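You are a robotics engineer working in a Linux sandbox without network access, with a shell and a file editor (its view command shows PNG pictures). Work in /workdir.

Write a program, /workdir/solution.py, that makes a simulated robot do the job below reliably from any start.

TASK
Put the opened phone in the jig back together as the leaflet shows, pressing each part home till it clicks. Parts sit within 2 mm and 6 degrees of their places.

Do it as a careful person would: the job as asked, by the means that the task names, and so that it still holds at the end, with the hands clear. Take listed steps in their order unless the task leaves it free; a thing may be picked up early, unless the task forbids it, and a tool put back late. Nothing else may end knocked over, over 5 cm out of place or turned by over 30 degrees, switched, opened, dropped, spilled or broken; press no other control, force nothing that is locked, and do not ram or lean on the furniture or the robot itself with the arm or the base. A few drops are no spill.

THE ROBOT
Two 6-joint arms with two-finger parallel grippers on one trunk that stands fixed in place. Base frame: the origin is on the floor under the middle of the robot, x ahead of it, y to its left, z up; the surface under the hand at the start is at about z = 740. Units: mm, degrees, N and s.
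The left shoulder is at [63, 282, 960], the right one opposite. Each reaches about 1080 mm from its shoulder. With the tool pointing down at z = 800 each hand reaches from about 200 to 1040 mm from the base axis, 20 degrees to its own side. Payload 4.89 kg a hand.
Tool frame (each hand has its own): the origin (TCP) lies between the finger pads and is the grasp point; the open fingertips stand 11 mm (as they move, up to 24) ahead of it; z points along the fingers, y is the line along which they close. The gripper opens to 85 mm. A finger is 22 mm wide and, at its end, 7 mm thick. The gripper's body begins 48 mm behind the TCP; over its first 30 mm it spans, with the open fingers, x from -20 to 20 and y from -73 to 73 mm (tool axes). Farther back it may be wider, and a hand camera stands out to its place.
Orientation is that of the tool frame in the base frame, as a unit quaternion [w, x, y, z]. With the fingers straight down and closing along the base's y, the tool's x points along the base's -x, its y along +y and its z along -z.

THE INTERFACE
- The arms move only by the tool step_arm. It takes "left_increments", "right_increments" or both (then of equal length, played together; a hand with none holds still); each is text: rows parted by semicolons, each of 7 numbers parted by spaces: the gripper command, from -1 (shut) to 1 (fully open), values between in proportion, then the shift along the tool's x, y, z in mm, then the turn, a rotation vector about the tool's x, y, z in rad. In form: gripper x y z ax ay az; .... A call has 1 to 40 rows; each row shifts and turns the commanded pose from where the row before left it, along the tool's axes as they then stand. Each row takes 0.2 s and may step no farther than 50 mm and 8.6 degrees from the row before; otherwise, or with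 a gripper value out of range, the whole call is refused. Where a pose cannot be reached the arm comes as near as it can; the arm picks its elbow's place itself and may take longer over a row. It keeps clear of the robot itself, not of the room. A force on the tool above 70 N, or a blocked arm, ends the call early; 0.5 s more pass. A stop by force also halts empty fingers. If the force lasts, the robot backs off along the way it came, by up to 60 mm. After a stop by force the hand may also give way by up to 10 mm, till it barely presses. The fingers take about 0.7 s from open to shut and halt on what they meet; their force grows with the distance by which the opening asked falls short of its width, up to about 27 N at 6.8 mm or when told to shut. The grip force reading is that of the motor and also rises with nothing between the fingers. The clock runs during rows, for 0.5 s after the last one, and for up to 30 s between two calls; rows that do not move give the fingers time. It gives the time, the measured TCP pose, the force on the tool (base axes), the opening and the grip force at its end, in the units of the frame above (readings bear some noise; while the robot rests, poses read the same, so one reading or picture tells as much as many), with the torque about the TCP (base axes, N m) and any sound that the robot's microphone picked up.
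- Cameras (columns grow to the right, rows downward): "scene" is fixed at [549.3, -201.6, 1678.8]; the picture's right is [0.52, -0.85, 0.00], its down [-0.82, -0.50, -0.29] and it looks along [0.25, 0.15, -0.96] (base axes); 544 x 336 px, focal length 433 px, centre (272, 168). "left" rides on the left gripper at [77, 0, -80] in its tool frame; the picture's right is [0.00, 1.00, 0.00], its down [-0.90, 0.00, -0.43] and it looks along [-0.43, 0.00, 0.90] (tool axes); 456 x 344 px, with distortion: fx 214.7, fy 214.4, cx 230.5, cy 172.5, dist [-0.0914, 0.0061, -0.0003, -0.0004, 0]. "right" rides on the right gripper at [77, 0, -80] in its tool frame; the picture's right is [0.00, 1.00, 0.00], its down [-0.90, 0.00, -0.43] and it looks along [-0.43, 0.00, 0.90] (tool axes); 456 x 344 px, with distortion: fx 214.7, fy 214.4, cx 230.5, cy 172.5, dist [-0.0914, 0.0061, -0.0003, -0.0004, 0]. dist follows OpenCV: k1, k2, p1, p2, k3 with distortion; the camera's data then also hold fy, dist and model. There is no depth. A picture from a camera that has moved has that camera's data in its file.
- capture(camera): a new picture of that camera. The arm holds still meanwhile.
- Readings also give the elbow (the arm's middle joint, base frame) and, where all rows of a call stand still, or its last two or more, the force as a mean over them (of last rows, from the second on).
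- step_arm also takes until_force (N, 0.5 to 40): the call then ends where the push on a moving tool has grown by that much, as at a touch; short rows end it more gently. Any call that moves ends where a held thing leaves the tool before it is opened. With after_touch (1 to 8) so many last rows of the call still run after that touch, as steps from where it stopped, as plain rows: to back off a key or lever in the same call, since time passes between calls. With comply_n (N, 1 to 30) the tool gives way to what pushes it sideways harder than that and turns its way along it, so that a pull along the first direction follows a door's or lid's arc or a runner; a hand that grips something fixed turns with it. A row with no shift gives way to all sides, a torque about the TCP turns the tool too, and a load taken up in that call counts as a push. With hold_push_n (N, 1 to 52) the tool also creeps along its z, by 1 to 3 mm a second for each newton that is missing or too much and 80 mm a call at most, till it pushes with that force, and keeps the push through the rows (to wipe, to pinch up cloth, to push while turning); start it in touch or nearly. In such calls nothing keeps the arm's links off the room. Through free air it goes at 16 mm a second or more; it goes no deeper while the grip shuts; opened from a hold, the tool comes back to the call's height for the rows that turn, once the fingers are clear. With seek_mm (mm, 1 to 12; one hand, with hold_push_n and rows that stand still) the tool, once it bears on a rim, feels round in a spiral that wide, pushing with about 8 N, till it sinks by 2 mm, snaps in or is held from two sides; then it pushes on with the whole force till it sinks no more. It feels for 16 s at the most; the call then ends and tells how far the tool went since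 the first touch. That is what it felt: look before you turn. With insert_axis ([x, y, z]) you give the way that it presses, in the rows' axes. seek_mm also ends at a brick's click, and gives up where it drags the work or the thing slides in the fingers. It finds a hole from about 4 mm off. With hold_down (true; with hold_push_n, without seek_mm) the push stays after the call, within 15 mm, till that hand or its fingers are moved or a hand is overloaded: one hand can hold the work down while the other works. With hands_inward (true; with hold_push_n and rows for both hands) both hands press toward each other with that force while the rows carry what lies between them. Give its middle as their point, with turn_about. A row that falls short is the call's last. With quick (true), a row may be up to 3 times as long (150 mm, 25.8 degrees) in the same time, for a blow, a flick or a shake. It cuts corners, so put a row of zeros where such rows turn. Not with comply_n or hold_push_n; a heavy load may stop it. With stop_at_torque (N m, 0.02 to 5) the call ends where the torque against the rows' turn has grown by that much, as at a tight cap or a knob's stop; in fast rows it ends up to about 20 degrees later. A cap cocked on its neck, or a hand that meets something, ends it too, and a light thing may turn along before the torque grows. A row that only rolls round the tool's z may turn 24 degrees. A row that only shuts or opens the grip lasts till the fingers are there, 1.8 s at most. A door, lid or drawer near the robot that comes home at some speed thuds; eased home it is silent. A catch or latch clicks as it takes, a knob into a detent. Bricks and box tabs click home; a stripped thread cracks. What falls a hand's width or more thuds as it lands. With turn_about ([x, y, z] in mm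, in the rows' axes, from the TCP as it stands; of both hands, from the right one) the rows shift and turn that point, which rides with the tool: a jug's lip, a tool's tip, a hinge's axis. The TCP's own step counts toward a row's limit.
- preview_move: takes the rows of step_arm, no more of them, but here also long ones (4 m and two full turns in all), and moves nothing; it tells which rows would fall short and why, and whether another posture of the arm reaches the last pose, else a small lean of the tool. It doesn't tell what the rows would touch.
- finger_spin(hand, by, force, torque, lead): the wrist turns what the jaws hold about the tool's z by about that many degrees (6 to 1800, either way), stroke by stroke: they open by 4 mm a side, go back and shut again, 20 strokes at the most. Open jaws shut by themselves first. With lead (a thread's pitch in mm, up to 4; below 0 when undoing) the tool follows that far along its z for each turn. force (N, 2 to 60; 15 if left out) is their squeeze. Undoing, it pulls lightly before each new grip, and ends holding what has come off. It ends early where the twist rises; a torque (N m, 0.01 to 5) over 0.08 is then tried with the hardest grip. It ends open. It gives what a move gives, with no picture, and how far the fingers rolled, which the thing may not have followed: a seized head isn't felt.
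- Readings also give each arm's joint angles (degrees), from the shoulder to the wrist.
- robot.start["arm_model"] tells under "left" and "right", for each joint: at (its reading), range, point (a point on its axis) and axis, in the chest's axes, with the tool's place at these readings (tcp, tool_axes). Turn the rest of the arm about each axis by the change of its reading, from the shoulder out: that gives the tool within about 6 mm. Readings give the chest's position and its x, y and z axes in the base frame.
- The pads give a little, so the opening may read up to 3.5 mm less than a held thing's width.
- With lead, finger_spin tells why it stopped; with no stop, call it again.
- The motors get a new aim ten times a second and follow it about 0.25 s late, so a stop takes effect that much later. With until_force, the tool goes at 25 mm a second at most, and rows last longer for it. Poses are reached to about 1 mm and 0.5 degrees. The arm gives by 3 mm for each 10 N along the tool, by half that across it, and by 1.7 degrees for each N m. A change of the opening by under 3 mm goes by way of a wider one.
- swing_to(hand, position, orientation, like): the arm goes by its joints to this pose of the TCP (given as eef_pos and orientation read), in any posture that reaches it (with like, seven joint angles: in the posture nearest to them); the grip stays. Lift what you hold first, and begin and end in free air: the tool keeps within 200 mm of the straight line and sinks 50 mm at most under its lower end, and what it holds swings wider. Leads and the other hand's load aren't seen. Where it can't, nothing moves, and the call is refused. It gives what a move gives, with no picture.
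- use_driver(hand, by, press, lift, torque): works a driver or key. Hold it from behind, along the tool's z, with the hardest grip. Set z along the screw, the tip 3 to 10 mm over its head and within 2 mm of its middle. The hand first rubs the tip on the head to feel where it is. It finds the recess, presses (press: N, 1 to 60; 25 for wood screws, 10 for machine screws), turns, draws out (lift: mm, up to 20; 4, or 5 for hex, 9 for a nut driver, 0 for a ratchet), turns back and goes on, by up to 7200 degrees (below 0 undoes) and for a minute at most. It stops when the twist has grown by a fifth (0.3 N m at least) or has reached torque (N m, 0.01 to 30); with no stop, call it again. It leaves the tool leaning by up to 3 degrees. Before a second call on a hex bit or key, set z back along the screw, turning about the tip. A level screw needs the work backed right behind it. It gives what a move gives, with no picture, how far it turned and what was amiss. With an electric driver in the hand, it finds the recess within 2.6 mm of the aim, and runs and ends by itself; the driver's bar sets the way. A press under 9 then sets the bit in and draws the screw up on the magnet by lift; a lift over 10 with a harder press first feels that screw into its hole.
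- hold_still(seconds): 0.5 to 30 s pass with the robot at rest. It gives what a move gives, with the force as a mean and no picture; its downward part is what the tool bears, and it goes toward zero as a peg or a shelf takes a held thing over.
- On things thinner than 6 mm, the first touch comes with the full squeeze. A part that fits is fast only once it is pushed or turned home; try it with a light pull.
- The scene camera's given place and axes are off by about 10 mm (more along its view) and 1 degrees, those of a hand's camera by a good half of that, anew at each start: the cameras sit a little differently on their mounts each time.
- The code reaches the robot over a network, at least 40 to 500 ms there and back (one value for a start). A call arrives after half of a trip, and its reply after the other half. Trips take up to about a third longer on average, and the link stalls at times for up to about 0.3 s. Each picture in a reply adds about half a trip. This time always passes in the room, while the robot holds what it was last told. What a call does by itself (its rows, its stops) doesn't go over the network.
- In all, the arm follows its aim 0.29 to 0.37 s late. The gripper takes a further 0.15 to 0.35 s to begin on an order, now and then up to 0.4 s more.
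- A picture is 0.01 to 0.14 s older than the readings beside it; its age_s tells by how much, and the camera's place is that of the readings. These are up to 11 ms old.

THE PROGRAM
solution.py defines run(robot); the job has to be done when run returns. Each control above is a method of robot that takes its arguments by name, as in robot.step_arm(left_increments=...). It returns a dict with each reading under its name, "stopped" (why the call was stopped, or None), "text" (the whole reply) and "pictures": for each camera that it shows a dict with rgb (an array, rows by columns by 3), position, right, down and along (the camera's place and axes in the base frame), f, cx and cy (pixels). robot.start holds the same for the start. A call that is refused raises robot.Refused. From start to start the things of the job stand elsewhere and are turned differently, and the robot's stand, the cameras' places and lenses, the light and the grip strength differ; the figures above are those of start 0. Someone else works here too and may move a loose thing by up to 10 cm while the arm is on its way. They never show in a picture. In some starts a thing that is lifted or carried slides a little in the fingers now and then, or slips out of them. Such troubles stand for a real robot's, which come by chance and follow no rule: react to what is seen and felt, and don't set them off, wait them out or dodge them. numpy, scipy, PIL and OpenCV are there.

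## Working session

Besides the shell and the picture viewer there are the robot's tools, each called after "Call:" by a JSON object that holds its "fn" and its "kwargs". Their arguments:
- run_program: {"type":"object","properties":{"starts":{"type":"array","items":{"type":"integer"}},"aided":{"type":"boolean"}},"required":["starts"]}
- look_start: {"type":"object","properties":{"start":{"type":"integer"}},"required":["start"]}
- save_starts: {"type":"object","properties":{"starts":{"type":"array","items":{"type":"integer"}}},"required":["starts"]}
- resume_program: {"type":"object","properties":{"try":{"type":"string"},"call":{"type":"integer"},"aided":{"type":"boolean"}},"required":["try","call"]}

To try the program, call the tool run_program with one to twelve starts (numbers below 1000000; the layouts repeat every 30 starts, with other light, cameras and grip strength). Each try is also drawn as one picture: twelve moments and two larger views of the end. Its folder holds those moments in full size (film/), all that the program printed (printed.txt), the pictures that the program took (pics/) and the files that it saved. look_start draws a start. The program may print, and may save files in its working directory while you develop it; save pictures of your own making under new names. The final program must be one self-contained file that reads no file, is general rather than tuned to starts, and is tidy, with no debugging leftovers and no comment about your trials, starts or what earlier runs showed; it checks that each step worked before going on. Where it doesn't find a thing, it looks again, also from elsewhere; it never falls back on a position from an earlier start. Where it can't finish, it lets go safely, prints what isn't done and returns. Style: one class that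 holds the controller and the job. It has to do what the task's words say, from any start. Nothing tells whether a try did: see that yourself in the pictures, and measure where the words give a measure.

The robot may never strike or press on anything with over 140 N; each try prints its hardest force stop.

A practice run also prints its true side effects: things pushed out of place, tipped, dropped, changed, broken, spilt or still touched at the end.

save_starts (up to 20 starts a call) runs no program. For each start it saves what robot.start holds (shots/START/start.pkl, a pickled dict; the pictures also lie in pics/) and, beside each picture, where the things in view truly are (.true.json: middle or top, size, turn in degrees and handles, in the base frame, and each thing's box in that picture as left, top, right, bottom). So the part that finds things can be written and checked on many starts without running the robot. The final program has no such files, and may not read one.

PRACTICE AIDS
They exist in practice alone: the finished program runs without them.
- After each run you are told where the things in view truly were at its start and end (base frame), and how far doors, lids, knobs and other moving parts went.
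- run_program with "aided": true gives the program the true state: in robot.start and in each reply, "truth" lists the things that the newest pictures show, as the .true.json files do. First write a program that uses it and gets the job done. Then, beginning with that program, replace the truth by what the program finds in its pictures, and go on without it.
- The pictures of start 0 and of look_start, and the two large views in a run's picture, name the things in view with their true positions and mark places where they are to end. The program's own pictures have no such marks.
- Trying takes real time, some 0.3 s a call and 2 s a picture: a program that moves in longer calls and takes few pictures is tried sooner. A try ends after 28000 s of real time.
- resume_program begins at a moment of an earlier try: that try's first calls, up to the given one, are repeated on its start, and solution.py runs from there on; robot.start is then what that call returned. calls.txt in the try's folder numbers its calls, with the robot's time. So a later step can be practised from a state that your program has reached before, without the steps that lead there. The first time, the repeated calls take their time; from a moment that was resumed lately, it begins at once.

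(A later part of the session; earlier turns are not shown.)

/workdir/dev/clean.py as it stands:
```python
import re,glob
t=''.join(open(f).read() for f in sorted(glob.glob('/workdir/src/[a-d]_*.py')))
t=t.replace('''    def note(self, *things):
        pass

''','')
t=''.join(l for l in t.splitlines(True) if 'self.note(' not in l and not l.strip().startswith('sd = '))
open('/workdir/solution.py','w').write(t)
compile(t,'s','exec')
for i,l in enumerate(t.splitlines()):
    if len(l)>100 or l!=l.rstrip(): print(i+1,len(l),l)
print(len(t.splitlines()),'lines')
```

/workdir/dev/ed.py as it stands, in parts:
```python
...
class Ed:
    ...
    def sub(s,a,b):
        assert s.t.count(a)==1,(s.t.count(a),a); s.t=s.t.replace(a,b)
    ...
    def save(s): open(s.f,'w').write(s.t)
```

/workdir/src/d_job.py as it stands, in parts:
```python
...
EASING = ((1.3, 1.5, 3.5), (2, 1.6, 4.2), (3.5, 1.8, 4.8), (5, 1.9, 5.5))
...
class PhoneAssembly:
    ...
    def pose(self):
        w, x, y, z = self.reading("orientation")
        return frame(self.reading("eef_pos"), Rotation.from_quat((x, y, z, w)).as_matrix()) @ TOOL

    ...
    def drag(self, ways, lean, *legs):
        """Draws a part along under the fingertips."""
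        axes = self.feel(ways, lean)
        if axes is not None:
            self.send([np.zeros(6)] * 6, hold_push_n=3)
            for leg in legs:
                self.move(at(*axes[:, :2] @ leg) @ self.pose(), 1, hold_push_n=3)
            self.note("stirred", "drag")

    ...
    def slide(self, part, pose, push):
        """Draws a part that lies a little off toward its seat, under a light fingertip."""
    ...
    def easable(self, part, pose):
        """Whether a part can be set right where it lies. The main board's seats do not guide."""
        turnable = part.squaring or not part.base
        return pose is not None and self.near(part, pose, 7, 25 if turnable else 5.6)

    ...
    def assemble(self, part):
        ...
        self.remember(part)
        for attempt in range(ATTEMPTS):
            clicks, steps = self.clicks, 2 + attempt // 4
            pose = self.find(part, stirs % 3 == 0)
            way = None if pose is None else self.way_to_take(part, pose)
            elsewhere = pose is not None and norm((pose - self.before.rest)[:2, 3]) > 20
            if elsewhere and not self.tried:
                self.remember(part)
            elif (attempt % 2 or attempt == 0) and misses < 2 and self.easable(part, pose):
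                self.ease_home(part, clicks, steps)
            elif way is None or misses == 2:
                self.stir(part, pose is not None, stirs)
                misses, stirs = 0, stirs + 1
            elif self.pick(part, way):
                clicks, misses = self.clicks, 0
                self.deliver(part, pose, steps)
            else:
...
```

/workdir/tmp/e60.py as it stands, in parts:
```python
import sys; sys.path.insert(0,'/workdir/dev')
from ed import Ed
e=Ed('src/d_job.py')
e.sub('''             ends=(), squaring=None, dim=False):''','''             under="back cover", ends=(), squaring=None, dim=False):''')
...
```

```bash
cd /workdir; grep -v '^$' runs/061_start600025/printed.txt | cut -c1-190 | head -50
```

```text
  inspected m0.64 q0.91 [ -2.92   1.05 -11.07] true [ -2.64   0.44 -10.88] tilt 0 z [2. 5.]
  sliding [-4.77  2.13] low 4.4 op 0.0/17.2 f [0.0, 0.6, -0.4]
   HEARD 'snap' t 672.4
  slid [-1.66  0.58] low 3.5 op 0.0/16.9 f [-0.4, 0.0, 0.6]
  inspected m0.64 q1.00 [0.66 0.29 1.21] true [ 0.89 -0.26  1.12] tilt 0 z [1. 4.]
  inspected m0.64 q1.00 [0.83 0.25 1.56] true [ 0.89 -0.26  1.12] tilt 0 z [1. 4.]
time_s: 686.2
left_eef_pos: [397.1, 498.5, 1027.4]
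left_orientation: [0.0, 0.0, 1.0, 0.0]
left_ft_force: [-0.1, 0.1, 0.7]
left_moment: [0.0, 0.03, -0.02]
left_opening: 85.3
left_grasp_force: 0.0
left_joint angles: [-35.9, -22.7, 0.0, 124.9, 102.2, 90.0, -35.9]
left_elbow: [-68.9, 319.5, 1351.9]
right_eef_pos: [737.7, -23.5, 780.5]
right_orientation: [-0.003, 0.384, 0.923, 0.003]
right_ft_force: [-1.5, 1.3, 3.3]
right_moment: [0.01, 0.02, -0.01]
right_opening: 0.0
right_grasp_force: 13.6
right_joint angles: [20.4, 52.1, 0.0, 68.3, 120.5, 89.6, 65.6]
right_elbow: [371.3, -297.6, 1219.2]
right jo
```

```bash
cd /workdir && python3 - <<'EOF'
import sys; sys.path.insert(0,'/workdir/dev')
from ed import Ed
e=Ed('src/d_job.py')
e.sub('''            elif (attempt % 2 or attempt == 0) and misses < 2 and self.easable(part, pose):''','''            elif attempt == 0 and self.easable(part, pose):
                self.slide(part, pose, EASING[0][0])
            elif attempt % 2 and misses < 2 and self.easable(part, pose):''')
e.sub('''@ self.pose(), 1, hold_push_n=3)''','''@ self.pose(), 1, hold_push_n=3, until_force=7)''')
e.save()
EOF
python3 dev/clean.py && cp solution.py tmp/solution_062.py && rm -rf tmp/src_062 && cp -r src tmp/src_062 && python3 -m pyflakes solution.py 2>&1 | head; diff tmp/solution_056.py solution.py | grep '^>' ; wc -l solution.py
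```

```text
1308 lines
python3.13: No module named pyflakes
>              under="back cover", ends=(), squaring=None, dim=False):
>     under: the first part that hides it, once that is fitted.
>                   base=base, under=under, drawing=drawing, back=back, radius=radius_of(drawing),
>              2.8, depth=3.5, under="camera cover", squaring=(0, 8, 8.5, -0.2, 3.8), dim=True),
>              4, depth=3.6, under="camera cover"),
>              [(90, -1, 0, 2.2), (90, -1, -8, 0)], 4, under="loudspeaker"),
>              4, depth=3.6, under="loudspeaker"),
>              [(90, -24, 0, 1.4), (0, -20, 12, 1.4)], 4, under="small can"),
>     describe("small can", (-39.5, -18.2, 2.4), 0.8, 180, [(90, 13, 0, 0)], [(90, 0, 1, 0)], 3.3,
>              ground=BOARD, base="main board", under="camera cover", squaring=(90, 13, 0, 0, 5)),
>              5, ground=BOARD, base="main board", under="camera cover", squaring=(0, 11, 0, 0, 5)),
>              [(0, 0, 0, 0)], 5.6, ground=(92, 94, 94), base="main board"),
>              [(0, 0, 0, 0), (0, 0, 16, 0), (0, 0, -16, 0)], 5),
>                 self.move(at(*axes[:, :2] @ leg) @ self.pose(), 1, hold_push_n=3, until_force=7)
>     def strayed(self, part):
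>         """Whether a fitted part that nothing hides is seen to have left its seat."""
>         if part.under in self.seated:
>             return False
>         pose = self.inspect(part)
>         return pose is None or not self.near(part, pose, 2, 6)
> 
>         """Goes through the fitted parts, the last first, while one may have come loose.
> 
>         Each is pressed again; one that has left its seat has to be fitted anew.
>         """
>             part = suspects.pop()
>             if self.strayed(part):
>                 del self.seated[part.name]
>             else:
>                 self.press(part)
>         """Lays a part in its seat, as often as that takes, and presses it home.
> 
>         It breaks off where an earlier part has to be fitted anew.
>         """
>             elif attempt == 0 and self.easable(part, pose):
>                 self.slide(part, pose, EASING[0][0])
>             if part.name in self.seated or part is not self.waiting()[0]:
>     def assemble_all(self):
>         for _ in range(2 * len(PARTS)):
>             self.assemble(self.waiting()[0])
>             if not self.waiting():
>                 return
>         raise RuntimeError("parts kept coming loose")
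> 
>             self.assemble_all()
1308 solution.py
```

Call:
{"fn": "run_program", "kwargs": {"starts": [140,145,150,166,138,139,141,142,143,144,170,175]}}

```text
start 140: the program ran to its end; ended at 1012 s after 655 calls; force stops 0; side effects: none; picture: runs/062_start140/film.png
truly, at the start (base frame, mm): earpiece middle [622.0, 117.0, 755.0], turned -24.0 degrees; green port board middle [931.0, -171.0, 755.0], turned -39.0 degrees; blue main board middle [523.0, 56.0, 754.0], turned 66.0 degrees; large shield can middle [574.0, -3.0, 753.0], turned -24.0 degrees; small shield can middle [597.0, 54.0, 753.0], turned -24.0 degrees; large camera middle [591.0, 199.0, 755.0], turned -24.0 degrees; sim card middle [984.0, -109.0, 753.0], turned -39.0 degrees; grey camera cover middle [559.0, 141.0, 752.0], turned -24.0 degrees; black loudspeaker middle [884.0, -133.0, 753.0], turned -39.0 degrees; orange-tipped battery middle [855.0, -216.0, 756.0], turned 141.0 degrees; teal back cover middle [810.0, 39.0, 758.0], turned -42.0 degrees; blue parts rest middle [570.0, 99.0, 746.0], turned -24.0 degrees; open handset middle [742.0, -50.0, 754.0], turned -45.0 degrees; blue parts rest middle [810.0, 39.0, 749.0], turned -42.0 degrees
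truly, at the end (base frame, mm): blue main board middle [738.0, -46.0, 754.0], turned -45.0 degrees; large shield can middle [737.0, -22.0, 755.0], turned -45.0 degrees; small shield can middle [698.0, -30.0, 755.0], turned -45.0 degrees; large camera middle [711.0, -18.0, 756.0], turned 45.0 degrees; grey camera cover middle [706.0, -13.0, 757.0], turned -45.0 degrees; orange-tipped battery middle [751.0, -69.0, 756.0], turned -45.0 degrees; teal back cover middle [742.0, -50.0, 758.0], turned -45.0 degrees

start 145: the program ran to its end; ended at 1075 s after 715 calls; force stops 0; side effects: none; picture: runs/062_start145/film.png
truly, at the start (base frame, mm): green port board middle [955.0, -189.0, 755.0], turned -49.0 degrees; blue main board middle [589.0, 94.0, 754.0], turned 48.0 degrees; large shield can middle [619.0, 22.0, 753.0], turned -42.0 degrees; small shield can middle [659.0, 69.0, 753.0], turned -42.0 degrees; large camera middle [698.0, 209.0, 755.0], turned -42.0 degrees; sim card middle [1018.0, -137.0, 753.0], turned -49.0 degrees; grey camera cover middle [649.0, 164.0, 752.0], turned -42.0 degrees; black loudspeaker middle [915.0, -144.0, 753.0], turned -49.0 degrees; orange-tipped battery middle [872.0, -221.0, 756.0], turned 131.0 degrees; teal back cover middle [874.0, 22.0, 758.0], turned -47.0 degrees; blue parts rest middle [647.0, 120.0, 746.0], turned -42.0 degrees; open handset middle [742.0, -50.0, 754.0], turned -45.0 degrees
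truly, at the end (base frame, mm): teal back cover middle [742.0, -49.0, 758.0], turned -45.0 degrees

start 150: the program ran to its end; ended at 975 s after 608 calls; force stops 0; side effects: none; picture: runs/062_start150/film.png
truly, at the start (base frame, mm): earpiece middle [708.0, 107.0, 755.0], turned -47.0 degrees; small camera middle [745.0, 147.0, 755.0], turned -47.0 degrees; green port board middle [933.0, -166.0, 755.0], turned -43.0 degrees; blue main board middle [592.0, 90.0, 754.0], turned 43.0 degrees; large shield can middle [615.0, 16.0, 753.0], turned -47.0 degrees; small shield can middle [659.0, 59.0, 753.0], turned -47.0 degrees; large camera middle [711.0, 195.0, 755.0], turned -47.0 degrees; sim card middle [991.0, -108.0, 753.0], turned -43.0 degrees; grey camera cover middle [659.0, 154.0, 752.0], turned -47.0 degrees; black loudspeaker middle [890.0, -125.0, 753.0], turned -43.0 degrees; orange-tipped battery middle [855.0, -206.0, 756.0], turned 137.0 degrees; teal back cover middle [840.0, 30.0, 758.0], turned -36.0 degrees; open handset middle [742.0, -50.0, 754.0], turned -45.0 degrees; blue parts rest middle [653.0, 111.0, 746.0], turned -47.0 degrees; blue parts rest middle [913.0, -144.0, 746.0], turned -43.0 degrees; phone leaflet middle [959.0, 162.0, 873.0], turned -40.0 degrees
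truly, at the end (base frame, mm): green port board middle [778.0, -96.0, 755.0], turned -46.0 degrees; blue main board middle [739.0, -45.0, 754.0], turned -45.0 degrees; large shield can middle [738.0, -22.0, 755.0], turned -44.0 degrees; small shield can middle [698.0, -30.0, 755.0], turned -45.0 degrees; large camera middle [711.0, -17.0, 756.0], turned -137.0 degrees; sim card middle [716.0, -44.0, 755.0], turned -45.0 degrees; grey camera cover middle [706.0, -13.0, 757.0], turned -45.0 degrees; black loudspeaker middle [783.0, -90.0, 757.0], turned -44.0 degrees; orange-tipped battery middle [751.0, -69.0, 756.0], turned -45.0 degrees; teal back cover middle [743.0, -49.0, 758.0], turned -45.0 degrees

start 166: the program ran to its end; ended at 1114 s after 612 calls; force stops 0; side effects: none; picture: runs/062_start166/film.png
truly, at the start (base frame, mm): earpiece middle [641.0, 122.0, 755.0], turned -16.0 degrees; green port board middle [946.0, -139.0, 755.0], turned -41.0 degrees; blue main board middle [551.0, 47.0, 754.0], turned 74.0 degrees; large shield can middle [609.0, -5.0, 753.0], turned -16.0 degrees; small shield can middle [624.0, 56.0, 753.0], turned -16.0 degrees; large camera middle [598.0, 198.0, 755.0], turned -16.0 degrees; sim card middle [1001.0, -78.0, 753.0], turned -41.0 degrees; grey camera cover middle [575.0, 136.0, 752.0], turned -16.0 degrees; black loudspeaker middle [901.0, -99.0, 753.0], turned -41.0 degrees; orange-tipped battery middle [868.0, -181.0, 756.0], turned 139.0 degrees; teal back cover middle [865.0, 54.0, 758.0], turned -41.0 degrees; blue parts rest middle [592.0, 96.0, 746.0], turned -16.0 degrees; open handset middle [742.0, -50.0, 754.0], turned -45.0 degrees; phone leaflet middle [911.0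, 237.0, 873.0], turned -44.0 degrees; blue parts rest middle [924.0, -117.0, 746.0], turned -41.0 degrees; charger board middle [967.0, -313.0, 757.0], turned -45.0 degrees
truly, at the end (base frame, mm): teal back cover middle [743.0, -49.0, 758.0], turned -45.0 degrees

start 138: the program ran to its end; ended at 1050 s after 678 calls; force stops 0; side effects: none; picture: runs/062_start138/film.png
truly, at the start (base frame, mm): earpiece middle [663.0, 132.0, 755.0], turned -56.0 degrees; green port board middle [879.0, -219.0, 755.0], turned -31.0 degrees; blue main board middle [546.0, 133.0, 754.0], turned 34.0 degrees; large shield can middle [557.0, 56.0, 753.0], turned -56.0 degrees; small shield can middle [608.0, 92.0, 753.0], turned -56.0 degrees; large camera middle [680.0, 218.0, 755.0], turned -56.0 degrees; sim card middle [922.0, -150.0, 753.0], turned -31.0 degrees; grey camera cover middle [622.0, 186.0, 752.0], turned -56.0 degrees; black loudspeaker middle [827.0, -189.0, 753.0], turned -31.0 degrees; orange-tipped battery middle [811.0, -276.0, 756.0], turned 149.0 degrees; teal back cover middle [816.0, 30.0, 758.0], turned -42.0 degrees; blue parts rest middle [609.0, 144.0, 746.0], turned -56.0 degrees; phone leaflet middle [921.0, 183.0, 873.0], turned -45.0 degrees; open handset middle [742.0, -50.0, 754.0], turned -45.0 degrees; blue parts rest middle [816.0, 30.0, 749.0], turned -42.0 degrees; blue parts rest middle [854.0, -202.0, 746.0], turned -31.0 degrees
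truly, at the end (base frame, mm): earpiece middle [699.0, -7.0, 755.0], turned -46.0 degrees; green port board middle [777.0, -96.0, 755.0], turned -46.0 degrees; blue main board middle [738.0, -46.0, 754.0], turned -45.0 degrees; large shield can middle [737.0, -22.0, 755.0], turned -45.0 degrees; small shield can middle [698.0, -31.0, 755.0], turned -44.0 degrees; large camera middle [710.0, -18.0, 756.0], turned -135.0 degrees; sim card middle [716.0, -44.0, 755.0], turned -45.0 degrees; grey camera cover middle [705.0, -13.0, 757.0], turned -45.0 degrees; black loudspeaker middle [783.0, -91.0, 757.0], turned -45.0 degrees; orange-tipped battery middle [751.0, -69.0, 756.0], turned -45.0 degrees; teal back cover middle [742.0, -50.0, 758.0], turned -45.0 degrees

start 139: the program ran to its end; ended at 1149 s after 644 calls; force stops 0; side effects: none; picture: runs/062_start139/film.png
truly, at the start (base frame, mm): earpiece middle [660.0, 75.0, 755.0], turned -37.0 degrees; green port board middle [927.0, -178.0, 755.0], turned -29.0 degrees; blue main board middle [549.0, 38.0, 754.0], turned 53.0 degrees; large shield can middle [585.0, -31.0, 753.0], turned -37.0 degrees; small shield can middle [621.0, 20.0, 753.0], turned -37.0 degrees; large camera middle [648.0, 162.0, 755.0], turned -37.0 degrees; sim card middle [969.0, -107.0, 753.0], turned -29.0 degrees; grey camera cover middle [603.0, 113.0, 752.0], turned -37.0 degrees; black loudspeaker middle [875.0, -148.0, 753.0], turned -29.0 degrees; orange-tipped battery middle [860.0, -235.0, 756.0], turned 151.0 degrees; teal back cover middle [835.0, 34.0, 758.0], turned -47.0 degrees; open handset middle [742.0, -50.0, 754.0], turned -45.0 degrees; blue parts rest middle [605.0, 69.0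, 746.0], turned -37.0 degrees; phone leaflet middle [947.0, 177.0, 873.0], turned -46.0 degrees
truly, at the end (base frame, mm): earpiece middle [699.0, -6.0, 755.0], turned -45.0 degrees; green port board middle [777.0, -96.0, 755.0], turned -45.0 degrees; blue main board middle [739.0, -45.0, 754.0], turned -45.0 degrees; large shield can middle [738.0, -22.0, 755.0], turned -45.0 degrees; small shield can middle [698.0, -30.0, 755.0], turned -45.0 degrees; large camera middle [711.0, -18.0, 756.0], turned 46.0 degrees; sim card middle [716.0, -44.0, 755.0], turned -45.0 degrees; grey camera cover middle [706.0, -13.0, 757.0], turned -44.0 degrees; black loudspeaker middle [783.0, -90.0, 757.0], turned -45.0 degrees; orange-tipped battery middle [751.0, -69.0, 756.0], turned -45.0 degrees; teal back cover middle [742.0, -49.0, 758.0], turned -45.0 degrees

start 141: the program ran to its end; ended at 1089 s after 703 calls; force stops 0; side effects: none; picture: runs/062_start141/film.png
truly, at the start (base frame, mm): earpiece middle [654.0, 76.0, 755.0], turned -31.0 degrees; small camera middle [679.0, 124.0, 755.0], turned -31.0 degrees; green port board middle [917.0, -213.0, 755.0], turned -47.0 degrees; blue main board middle [547.0, 28.0, 754.0], turned 59.0 degrees; large shield can middle [590.0, -37.0, 753.0], turned -31.0 degrees; small shield can middle [620.0, 17.0, 753.0], turned -31.0 degrees; large camera middle [634.0, 161.0, 755.0], turned -31.0 degrees; sim card middle [978.0, -158.0, 753.0], turned -47.0 degrees; grey camera cover middle [594.0, 108.0, 752.0], turned -31.0 degrees; black loudspeaker middle [876.0, -169.0, 753.0], turned -47.0 degrees; orange-tipped battery middle [836.0, -248.0, 756.0], turned 133.0 degrees; teal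 back cover middle [851.0, 16.0, 758.0], turned -37.0 degrees; blue parts rest middle [600.0, 64.0, 746.0], turned -31.0 degrees; blue parts rest middle [898.0, -190.0, 746.0], turned -47.0 degrees; open handset middle [742.0, -50.0, 754.0], turned -45.0 degrees; charger board middle [967.0, -313.0, 757.0], turned -45.0 degrees
truly, at the end (base frame, mm): earpiece middle [699.0, -7.0, 755.0], turned -47.0 degrees; green port board middle [777.0, -96.0, 755.0], turned -47.0 degrees; blue main board middle [738.0, -46.0, 754.0], turned -45.0 degrees; large shield can middle [737.0, -22.0, 755.0], turned -44.0 degrees; small shield can middle [698.0, -31.0, 755.0], turned -43.0 degrees; large camera middle [710.0, -18.0, 756.0], turned 46.0 degrees; grey camera cover middle [705.0, -13.0, 757.0], turned -45.0 degrees; black loudspeaker middle [783.0, -91.0, 757.0], turned -44.0 degrees; orange-tipped battery middle [751.0, -69.0, 756.0], turned -45.0 degrees; teal back cover middle [742.0, -50.0, 758.0], turned -45.0 degrees

start 142: the program ran to its end; ended at 974 s after 595 calls; force stops 0; side effects: none; picture: runs/062_start142/film.png
truly, at the start (base frame, mm): earpiece middle [608.0, 94.0, 755.0], turned -36.0 degrees; small camera middle [637.0, 140.0, 755.0], turned -36.0 degrees; green port board middle [885.0, -250.0, 755.0], turned -51.0 degrees; blue main board middle [498.0, 54.0, 754.0], turned 54.0 degrees; large shield can middle [536.0, -14.0, 753.0], turned -36.0 degrees; small shield can middle [570.0, 38.0, 753.0], turned -36.0 degrees; large camera middle [595.0, 181.0, 755.0], turned -36.0 degrees; sim card middle [950.0, -200.0, 753.0], turned -51.0 degrees; grey camera cover middle [551.0, 131.0, 752.0], turned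 -36.0 degrees; black loudspeaker middle [847.0, -204.0, 753.0], turned -51.0 degrees; orange-tipped battery middle [801.0, -279.0, 756.0], turned 129.0 degrees; teal back cover middle [819.0, 46.0, 758.0], turned -49.0 degrees; phone leaflet middle [927.0, 192.0, 873.0], turned -50.0 degrees; open handset middle [742.0, -49.0, 754.0], turned -45.0 degrees; blue parts rest middle [554.0, 87.0, 746.0], turned -36.0 degrees; blue parts rest middle [868.0, -226.0, 746.0], turned -51.0 degrees
truly, at the end (base frame, mm): earpiece middle [700.0, -6.0, 755.0], turned -45.0 degrees; small camera middle [713.0, 6.0, 755.0], turned 45.0 degrees; green port board middle [778.0, -96.0, 755.0], turned -46.0 degrees; blue main board middle [739.0, -46.0, 754.0], turned -45.0 degrees; large shield can middle [738.0, -22.0, 755.0], turned -45.0 degrees; small shield can middle [698.0, -30.0, 755.0], turned -44.0 degrees; large camera middle [711.0, -18.0, 756.0], turned 45.0 degrees; sim card middle [716.0, -44.0, 755.0], turned -45.0 degrees; grey camera cover middle [706.0, -13.0, 757.0], turned -45.0 degrees; black loudspeaker middle [784.0, -91.0, 757.0], turned -45.0 degrees; teal back cover middle [743.0, -50.0, 758.0], turned -45.0 degrees

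start 143: the program ran to its end; ended at 1132 s after 709 calls; force stops 0; side effects: none; picture: runs/062_start143/film.png
truly, at the start (base frame, mm): earpiece middle [626.0, 90.0, 755.0], turned -50.0 degrees; green port board middle [898.0, -224.0, 755.0], turned -52.0 degrees; blue main board middle [510.0, 78.0, 754.0], turned 40.0 degrees; large shield can middle [529.0, 3.0, 753.0], turned -50.0 degrees; small shield can middle [575.0, 44.0, 753.0], turned -50.0 degrees; large camera middle [633.0, 177.0, 755.0], turned -50.0 degrees; sim card middle [963.0, -174.0, 753.0], turned -52.0 degrees; grey camera cover middle [579.0, 139.0, 752.0], turned -50.0 degrees; black loudspeaker middle [860.0, -176.0, 753.0], turned -52.0 degrees; orange-tipped battery middle [814.0, -251.0, 756.0], turned 128.0 degrees; teal back cover middle [813.0, 59.0, 758.0], turned -34.0 degrees; blue parts rest middle [571.0, 96.0, 746.0], turned -50.0 degrees; phone leaflet middle [899.0, 210.0, 873.0], turned -46.0 degrees; open handset middle [742.0, -50.0, 754.0], turned -45.0 degrees; blue parts rest middle [813.0, 59.0, 749.0], turned -34.0 degrees; blue parts rest middle [881.0, -199.0, 746.0], turned -52.0 degrees
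truly, at the end (base frame, mm): earpiece middle [699.0, -6.0, 755.0], turned -45.0 degrees; green port board middle [778.0, -96.0, 755.0], turned -44.0 degrees; blue main board middle [739.0, -46.0, 754.0], turned -45.0 degrees; large shield can middle [738.0, -22.0, 755.0], turned -43.0 degrees; small shield can middle [698.0, -30.0, 755.0], turned -44.0 degrees; large camera middle [711.0, -18.0, 756.0], turned -134.0 degrees; sim card middle [716.0, -44.0, 755.0], turned -45.0 degrees; grey camera cover middle [706.0, -13.0, 757.0], turned -46.0 degrees; black loudspeaker middle [783.0, -90.0, 757.0], turned -44.0 degrees; orange-tipped battery middle [751.0, -69.0, 756.0], turned -45.0 degrees; teal back cover middle [743.0, -49.0, 758.0], turned -45.0 degrees

start 144: the program ran to its end; ended at 978 s after 654 calls; force stops 0; side effects: none; picture: runs/062_start144/film.png
truly, at the start (base frame, mm): earpiece middle [632.0, 105.0, 755.0], turned -56.0 degrees; small camera middle [675.0, 138.0, 755.0], turned -56.0 degrees; green port board middle [917.0, -212.0, 755.0], turned -39.0 degrees; blue main board middle [515.0, 107.0, 754.0], turned 34.0 degrees; large shield can middle [526.0, 30.0, 753.0], turned -56.0 degrees; small shield can middle [577.0, 66.0, 753.0], turned -56.0 degrees; large camera middle [650.0, 191.0, 755.0], turned -56.0 degrees; sim card middle [970.0, -150.0, 753.0], turned -39.0 degrees; grey camera cover middle [591.0, 159.0, 752.0], turned -56.0 degrees; black loudspeaker middle [870.0, -174.0, 753.0], turned -39.0 degrees; orange-tipped battery middle [842.0, -258.0, 756.0], turned 141.0 degrees; teal back cover middle [816.0, 51.0, 758.0], turned -52.0 degrees; blue parts rest middle [578.0, 117.0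, 746.0], turned -56.0 degrees; open handset middle [742.0, -50.0, 754.0], turned -45.0 degrees; blue parts rest middle [895.0, -192.0, 746.0], turned -39.0 degrees; phone leaflet middle [914.0, 235.0, 873.0], turned -42.0 degrees
truly, at the end (base frame, mm): earpiece middle [699.0, -7.0, 755.0], turned -45.0 degrees; green port board middle [777.0, -96.0, 755.0], turned -45.0 degrees; blue main board middle [738.0, -46.0, 754.0], turned -45.0 degrees; large shield can middle [737.0, -22.0, 755.0], turned -45.0 degrees; small shield can middle [698.0, -31.0, 755.0], turned -45.0 degrees; large camera middle [710.0, -18.0, 756.0], turned -135.0 degrees; grey camera cover middle [705.0, -13.0, 757.0], turned -45.0 degrees; black loudspeaker middle [783.0, -90.0, 757.0], turned -45.0 degrees; orange-tipped battery middle [751.0, -69.0, 756.0], turned -45.0 degrees; teal back cover middle [742.0, -50.0, 758.0], turned -45.0 degrees

start 170: the program ran to its end; ended at 1130 s after 661 calls; force stops 0; side effects: none; picture: runs/062_start170/film.png
truly, at the start (base frame, mm): earpiece middle [622.0, 117.0, 755.0], turned -24.0 degrees; green port board middle [931.0, -171.0, 755.0], turned -39.0 degrees; blue main board middle [523.0, 56.0, 754.0], turned 66.0 degrees; large shield can middle [574.0, -3.0, 753.0], turned -24.0 degrees; small shield can middle [597.0, 54.0, 753.0], turned -24.0 degrees; large camera middle [591.0, 199.0, 755.0], turned -24.0 degrees; sim card middle [984.0, -109.0, 753.0], turned -39.0 degrees; grey camera cover middle [559.0, 141.0, 752.0], turned -24.0 degrees; black loudspeaker middle [884.0, -133.0, 753.0], turned -39.0 degrees; orange-tipped battery middle [855.0, -216.0, 756.0], turned 141.0 degrees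; teal back cover middle [810.0, 39.0, 758.0], turned -42.0 degrees; blue parts rest middle [570.0, 99.0, 746.0], turned -24.0 degrees; open handset middle [742.0, -50.0, 754.0], turned -45.0 degrees; blue parts rest middle [810.0, 39.0, 749.0], turned -42.0 degrees
truly, at the end (base frame, mm): earpiece middle [699.0, -6.0, 755.0], turned -45.0 degrees; green port board middle [777.0, -95.0, 755.0], turned -44.0 degrees; blue main board middle [738.0, -45.0, 754.0], turned -46.0 degrees; large shield can middle [738.0, -22.0, 755.0], turned -45.0 degrees; small shield can middle [698.0, -30.0, 755.0], turned -45.0 degrees; large camera middle [711.0, -17.0, 756.0], turned 44.0 degrees; grey camera cover middle [706.0, -12.0, 757.0], turned -45.0 degrees; black loudspeaker middle [783.0, -90.0, 757.0], turned -45.0 degrees; orange-tipped battery middle [751.0, -69.0, 756.0], turned -45.0 degrees; teal back cover middle [742.0, -49.0, 758.0], turned -45.0 degrees

start 175: the program ran to its end; ended at 1109 s after 698 calls; force stops 0; side effects: none; picture: runs/062_start175/film.png
truly, at the start (base frame, mm): earpiece middle [703.0, 121.0, 755.0], turned -42.0 degrees; small camera middle [736.0, 164.0, 755.0], turned -42.0 degrees; green port board middle [955.0, -189.0, 755.0], turned -49.0 degrees; blue main board middle [589.0, 94.0, 754.0], turned 48.0 degrees; large shield can middle [619.0, 22.0, 753.0], turned -42.0 degrees; small shield can middle [659.0, 69.0, 753.0], turned -42.0 degrees; large camera middle [698.0, 209.0, 755.0], turned -42.0 degrees; sim card middle [1018.0, -137.0, 753.0], turned -49.0 degrees; grey camera cover middle [649.0, 164.0, 752.0], turned -42.0 degrees; black loudspeaker middle [915.0, -144.0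, 753.0], turned -49.0 degrees; orange-tipped battery middle [872.0, -221.0, 756.0], turned 131.0 degrees; teal back cover middle [874.0, 22.0, 758.0], turned -47.0 degrees; blue parts rest middle [647.0, 120.0, 746.0], turned -42.0 degrees; open handset middle [742.0, -50.0, 754.0], turned -45.0 degrees; blue parts rest middle [937.0, -165.0, 746.0], turned -49.0 degrees; charger board middle [967.0, -313.0, 757.0], turned -45.0 degrees
truly, at the end (base frame, mm): teal back cover middle [743.0, -50.0, 758.0], turned -45.0 degrees
```

```bash
cd /workdir; for d in runs/062_*; do echo "$d: $(wc -c < $d/printed.txt) $(cat $d/printed.txt | head -3)"; done; python3 dev/extra.py 062 2>&1 | tail -20; python3 dev/final_check.py 062 2>&1 | tail -30
```

```text
runs/062_start138: 0 
runs/062_start139: 0 
runs/062_start140: 0 
runs/062_start141: 0 
runs/062_start142: 0 
runs/062_start143: 0 
runs/062_start144: 0 
runs/062_start145: 0 
runs/062_start150: 0 
runs/062_start166: 0 
runs/062_start170: 0 
runs/062_start175: 0 
062_start138 parts 11 pre 22 {'large can': 16, 'camera cover': 12} left pics 0
062_start139 parts 13 pre 14 {'camera cover': 12} left pics 0
062_start140 nominal
062_start141 parts 12 pre 14 {'coin motor': 16, 'sim card': 12} left pics 0
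062_start142 nominal
062_start143 parts 12 pre 14 {'large can': 18, 'battery': 16} left pics 0
062_start144 parts 13 pre 14 {'battery': 20} left pics 0
062_start145 parts 12 pre 14 {'small can': 9, 'sim card': 16, 'battery': 16} left pics 10
062_start150 parts 13 pre 14 {'large can': 9} left pics 0
062_start166 parts 13 pre 14 {'back cover': 16} left pics 10
062_start170 nominal
062_start175 parts 12 pre 14 {'main board': 12, 'loudspeaker': 16, 'battery': 16} left pics 10
062_start138 124  {}
062_start139 125  {'small camera': 3}
062_start140 121  {'small camera': 3}
062_start141 125  {'small camera': 3, 'back cover': 1}
062_start142 121  {'small camera': 3}
062_start143 131  {'small camera': 3, 'large can': 4}
062_start144 133  {'small camera': 3}
062_start145 130 left {'small camera': 3, 'main board': 4, 'small can': 3, 'back cover': 0}
062_start150 122  {'small camera': 3, 'large can': 3}
062_start166 129 left {'small camera': 3, 'main board': 4, 'back cover': 0}
062_start170 121  {'small camera': 3}
062_start175 133 left {'small camera': 3, 'port board': 1, 'main board': 3, 'back cover': 0}
```

View /workdir/tmp/check_062_0.png

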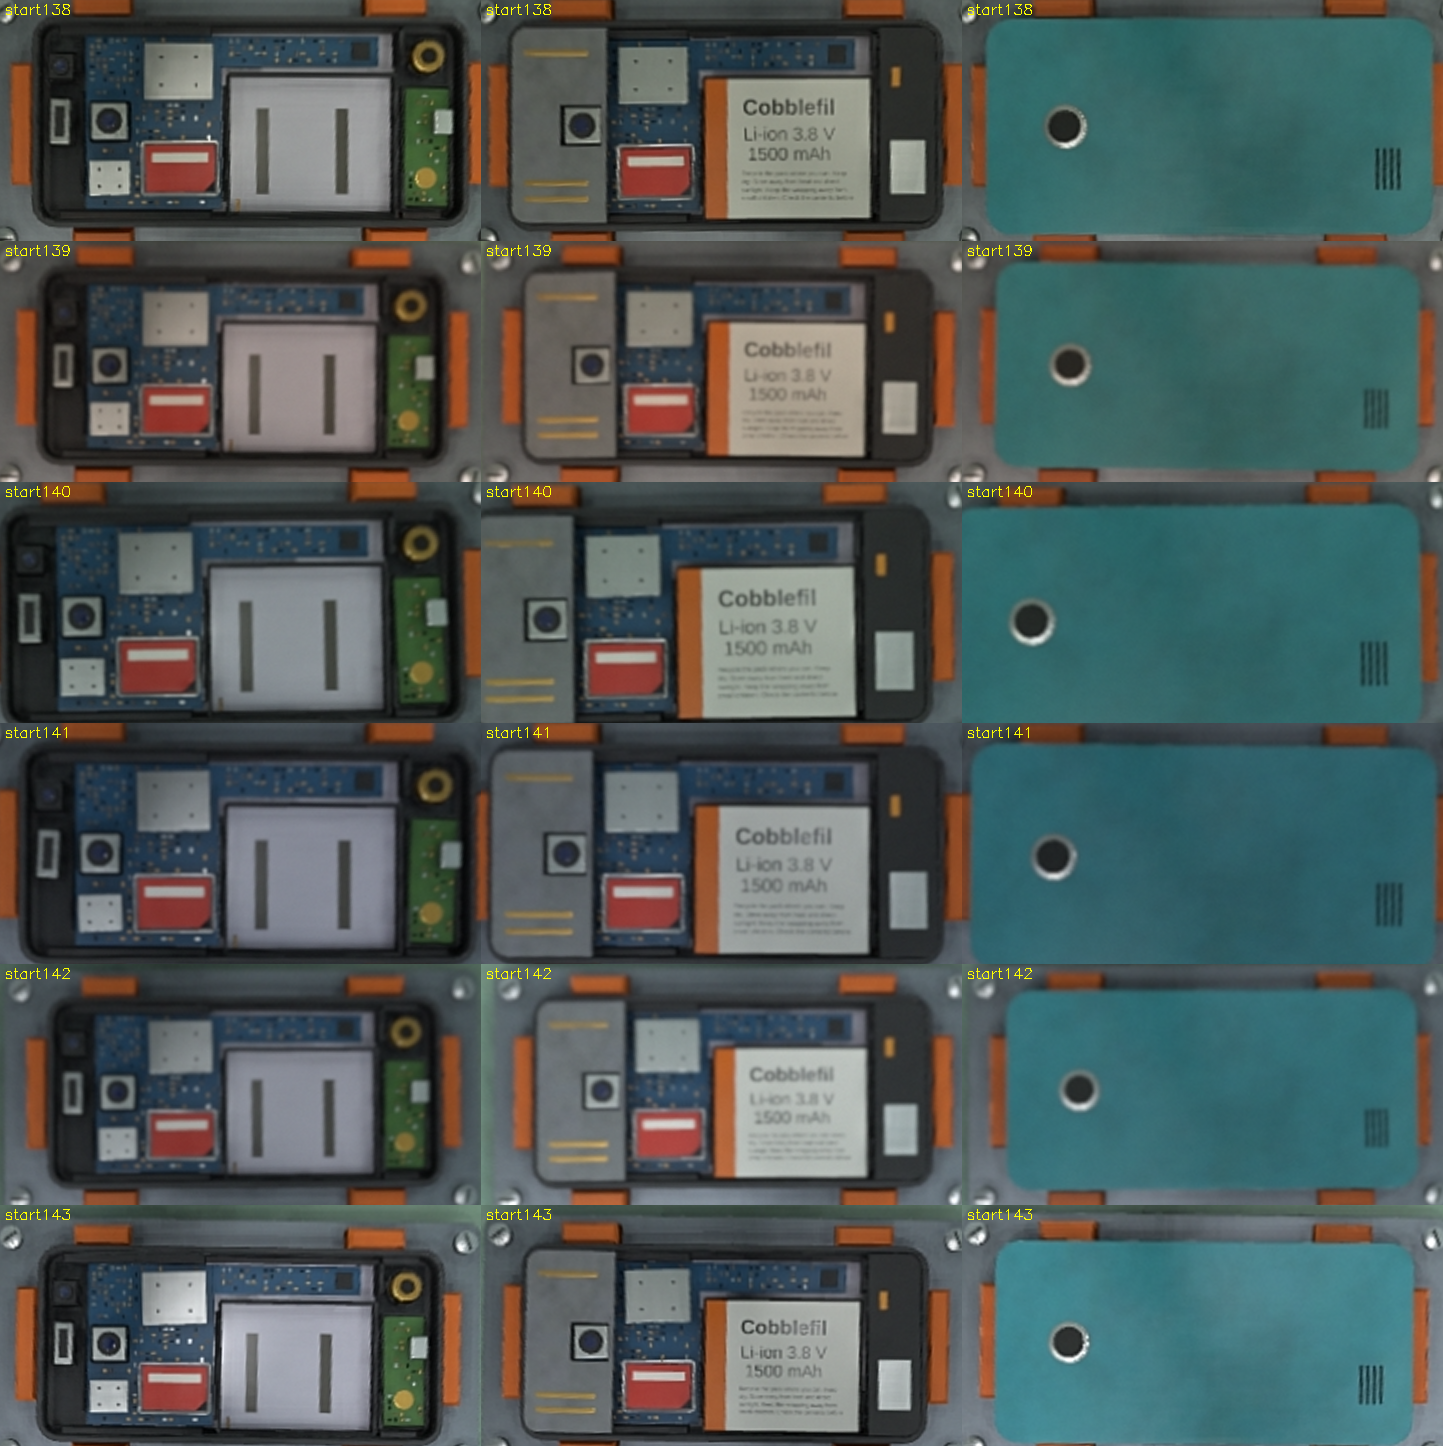

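View /workdir/tmp/check_062_1.png

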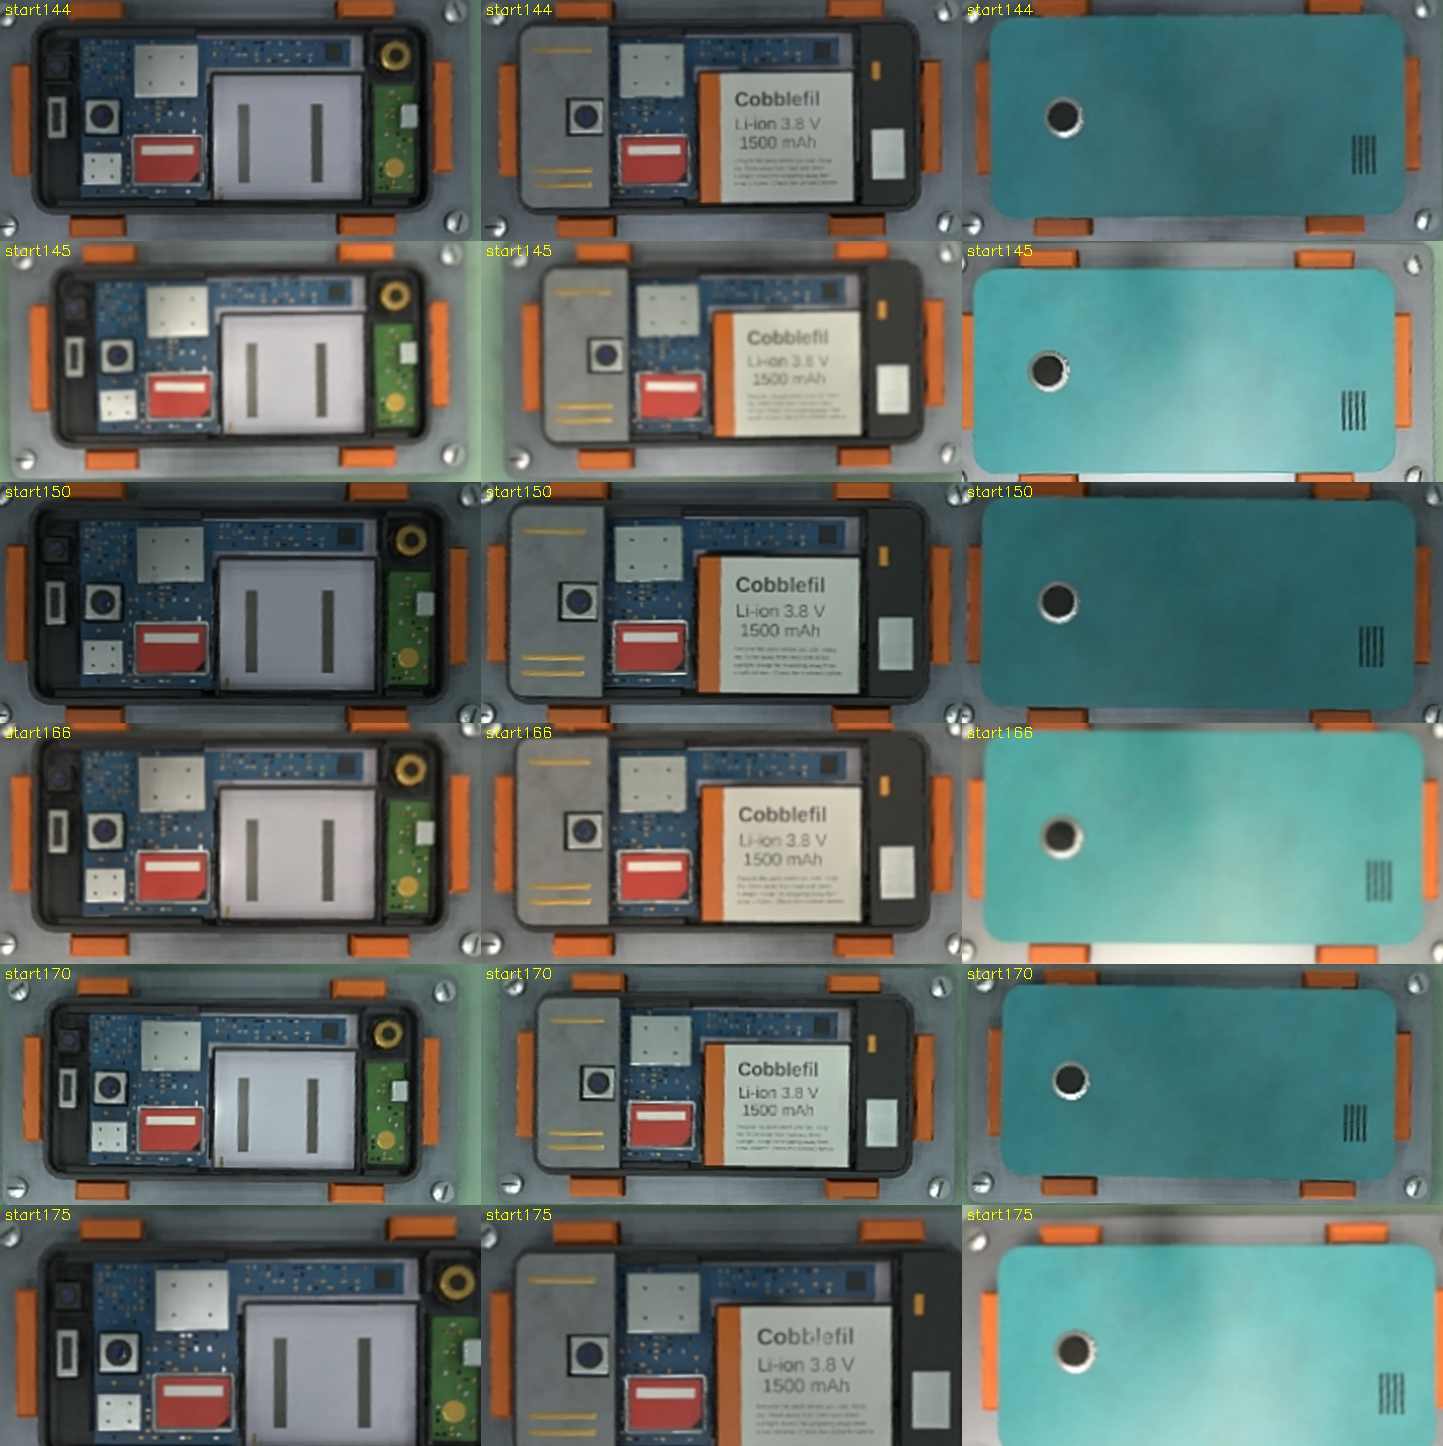

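```bash
cd /workdir && ls tmp/extra_062*; cat dev/extra.py; cat dev/final_check.py
```

```text
tmp/extra_062_start138_6.png
tmp/extra_062_start138_9.png
tmp/extra_062_start139_9.png
tmp/extra_062_start141_3.png
tmp/extra_062_start141_8.png
tmp/extra_062_start143_11.png
tmp/extra_062_start143_6.png
tmp/extra_062_start144_11.png
tmp/extra_062_start145_11.png
tmp/extra_062_start145_5.png
tmp/extra_062_start145_8.png
tmp/extra_062_start150_6.png
tmp/extra_062_start166_12.png
tmp/extra_062_start175_10.png
tmp/extra_062_start175_11.png
tmp/extra_062_start175_4.png
import sys,glob,json,os; sys.path.insert(0,'/workdir')
import numpy as np, cv2
import solution as S
run=sys.argv[1]
H=S.at(742.4,-49.8,752.6,-45)
for d in sorted(glob.glob(f'/workdir/runs/{run}_*'),key=lambda s:int(s.split('start')[1])):
    fs=sorted([f for f in glob.glob(d+'/pics/*.json') if 'scene' not in f and '/000_' not in f],key=lambda f:int(os.path.basename(f).split('_')[0]))
    if len(fs) in (118,119): print(os.path.basename(d),'nominal'); continue
    js=[json.load(open(f)) for f in fs]
    pos=np.array([j['position'] for j in js]); tilt=np.degrees(np.arccos([-j['along'][2] for j in js]))
    step=(H-H@S.at(*S.FREE))[:3,3]
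    # a part begins where the two views over the free bench and the handset follow a close-up, and the view of the rest is a new one
    idx=[i for i in range(len(fs)-4) if np.linalg.norm(pos[i+1]-pos[i]-step)<9 and pos[i,2]>935]
    starts=[]
    for i in idx:
        if starts and (i-starts[-1]<7 or np.linalg.norm(pos[i+3]-pos[starts[-1]+3])<9): continue
        starts.append(i)
    n=np.diff(starts+[len(fs)])
    odd={S.PARTS[k].name if k<13 else k:int(c) for k,c in enumerate(n) if c!=8 and (k,c)!=(0,9)}
    print(os.path.basename(d),'parts',len(n),'pre',starts[0],odd,'left pics',sum('left' in os.path.basename(f) for f in fs))
    for k,c in enumerate(n):
        if c>8+(k==0):
            sel=fs[starts[k]+3:starts[k]+c][:30]
            ims=[]
            for f in sel:
                im=cv2.resize(cv2.imread(f[:-5]+'.png')[:300],(304,200),interpolation=cv2.INTER_AREA)
                cv2.putText(im,os.path.basename(f)[:-5],(3,12),0,0.45,(0,255,255),1); ims.append(im)
            while len(ims)%5: ims.append(np.zeros_like(ims[0]))
            cv2.imwrite(f"/workdir/tmp/extra_{os.path.basename(d)}_{k}.png",np.vstack([np.hstack(ims[i:i+5]) for i in range(0,len(ims),5)]))
import sys,glob,json,os; sys.path.insert(0,'/workdir')
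import numpy as np, cv2
import solution as S
run=sys.argv[1]
H=S.at(742.4,-49.8,752.6,-45)
def load(f):
    d=json.load(open(f)); im=cv2.imread(f[:-5]+'.png')[...,::-1].astype(np.float32)
    cam=S.frame(d['position'],S.Rotation.from_matrix(np.c_[d['right'],d['down'],d['along']]).as_matrix())
    return S.Record(image=im,camera=cam,hand=cam@S.inv(S.CAMERA),opening=0,lens=(d['f'],d['fy'],d['cx'],d['cy'],*d['dist'][:4]))
P={p.name:p for p in S.PARTS}
def seat(p): return H@(P[p.base].seat if p.base else np.eye(4))@p.seat
rows=[]
for d in sorted(glob.glob(f'/workdir/runs/{run}_*'),key=lambda s:int(s.split('start')[1])):
    fs=sorted([f for f in glob.glob(d+'/pics/*.json') if 'scene' not in f],key=lambda f:int(os.path.basename(f).split('_')[0]))
    last={};cnt={}
    for f in fs:
        j=json.load(open(f))
        if j['along'][2]>-0.9 or j['position'][2]>925: continue
        # inspect views stand right over a seat
        c=np.array(j['position'])
        al=np.array(j['along'])
        if abs(np.degrees(np.arccos(-al[2]))-21.5)>2.5: continue
        last.setdefault('all',[]).append((f,c))
    cs=np.array([c for f,c in last['all']])
    exp={n:seat(p)[:3,3]+(0,0,128+0.3*p.radius) for n,p in P.items()}
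    off={}
    for hand in ('left','right'):
        sub=np.array([c for f,c in last['all'] if hand in os.path.basename(f)])
        if not len(sub): continue
        cands=[c-e for c in sub for e in exp.values() if np.linalg.norm(c-e)<25]
        E=np.array(list(exp.values()))
        off[hand]=min(cands,key=lambda o:np.minimum(np.linalg.norm(sub[:,None]-o-E,axis=-1).min(1),4).sum()) if cands else np.zeros(3)
    for f,c in last['all']:
        o=off['left' if 'left' in os.path.basename(f) else 'right']
        n=min(exp,key=lambda n:np.linalg.norm(c-o-exp[n]))
        if np.linalg.norm(c-o-exp[n])<4.5: last[n]=f; cnt[n]=cnt.get(n,0)+1
    print(os.path.basename(d),len(fs),'left' if any('left' in f and '000_' not in f for f in fs) else '',{n:cnt.get(n,0) for n in P if cnt.get(n,0)!=2})
    tiles=[]
    if 'left' in os.path.basename(fs[-1]): off['left']=np.array(json.load(open(fs[-1]))['position'])-exp['back cover']
    last['back cover']=fs[-1]
    for n in ('sim card','battery','back cover'):
        if n not in last: tiles.append(np.zeros((241,481,3),np.uint8)); continue
        v=load(last[n]); o=off['left' if 'left' in os.path.basename(last[n]) else 'right']
        g=S.carry(S.at(*o)@H@S.at(z=3),S.level_grid(80,40,1/3-1e-9))[::-1]
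        t=S.sample(v,np.ascontiguousarray(g)).clip(0,255).astype(np.uint8).copy()
        cv2.putText(t,d.split('_')[-1],(4,14),0,0.5,(255,255,0),1); tiles.append(t)
    rows.append(np.hstack(tiles))
for k in range(0,len(rows),6):
    cv2.imwrite(f'/workdir/tmp/check_{run}_{k//6}.png',np.vstack(rows[k:k+6])[...,::-1])
```

```bash
cd /workdir && python3 - <<'EOF'
import cv2,numpy as np
for out,names in (('a',['138_9','139_9','141_8','175_4']),('b',['143_11','144_11'])):
    ims=[]
    for n in names:
        im=cv2.imread(f'tmp/extra_062_start{n}.png'); cv2.putText(im,n,(150,14),0,0.55,(0,0,255),2); ims.append(im)
    cv2.imwrite(f'tmp/ex062_{out}.png',np.vstack(ims)); print(np.vstack(ims).shape)
EOF
```

```text
(1600, 1520, 3)
(1400, 1520, 3)
```

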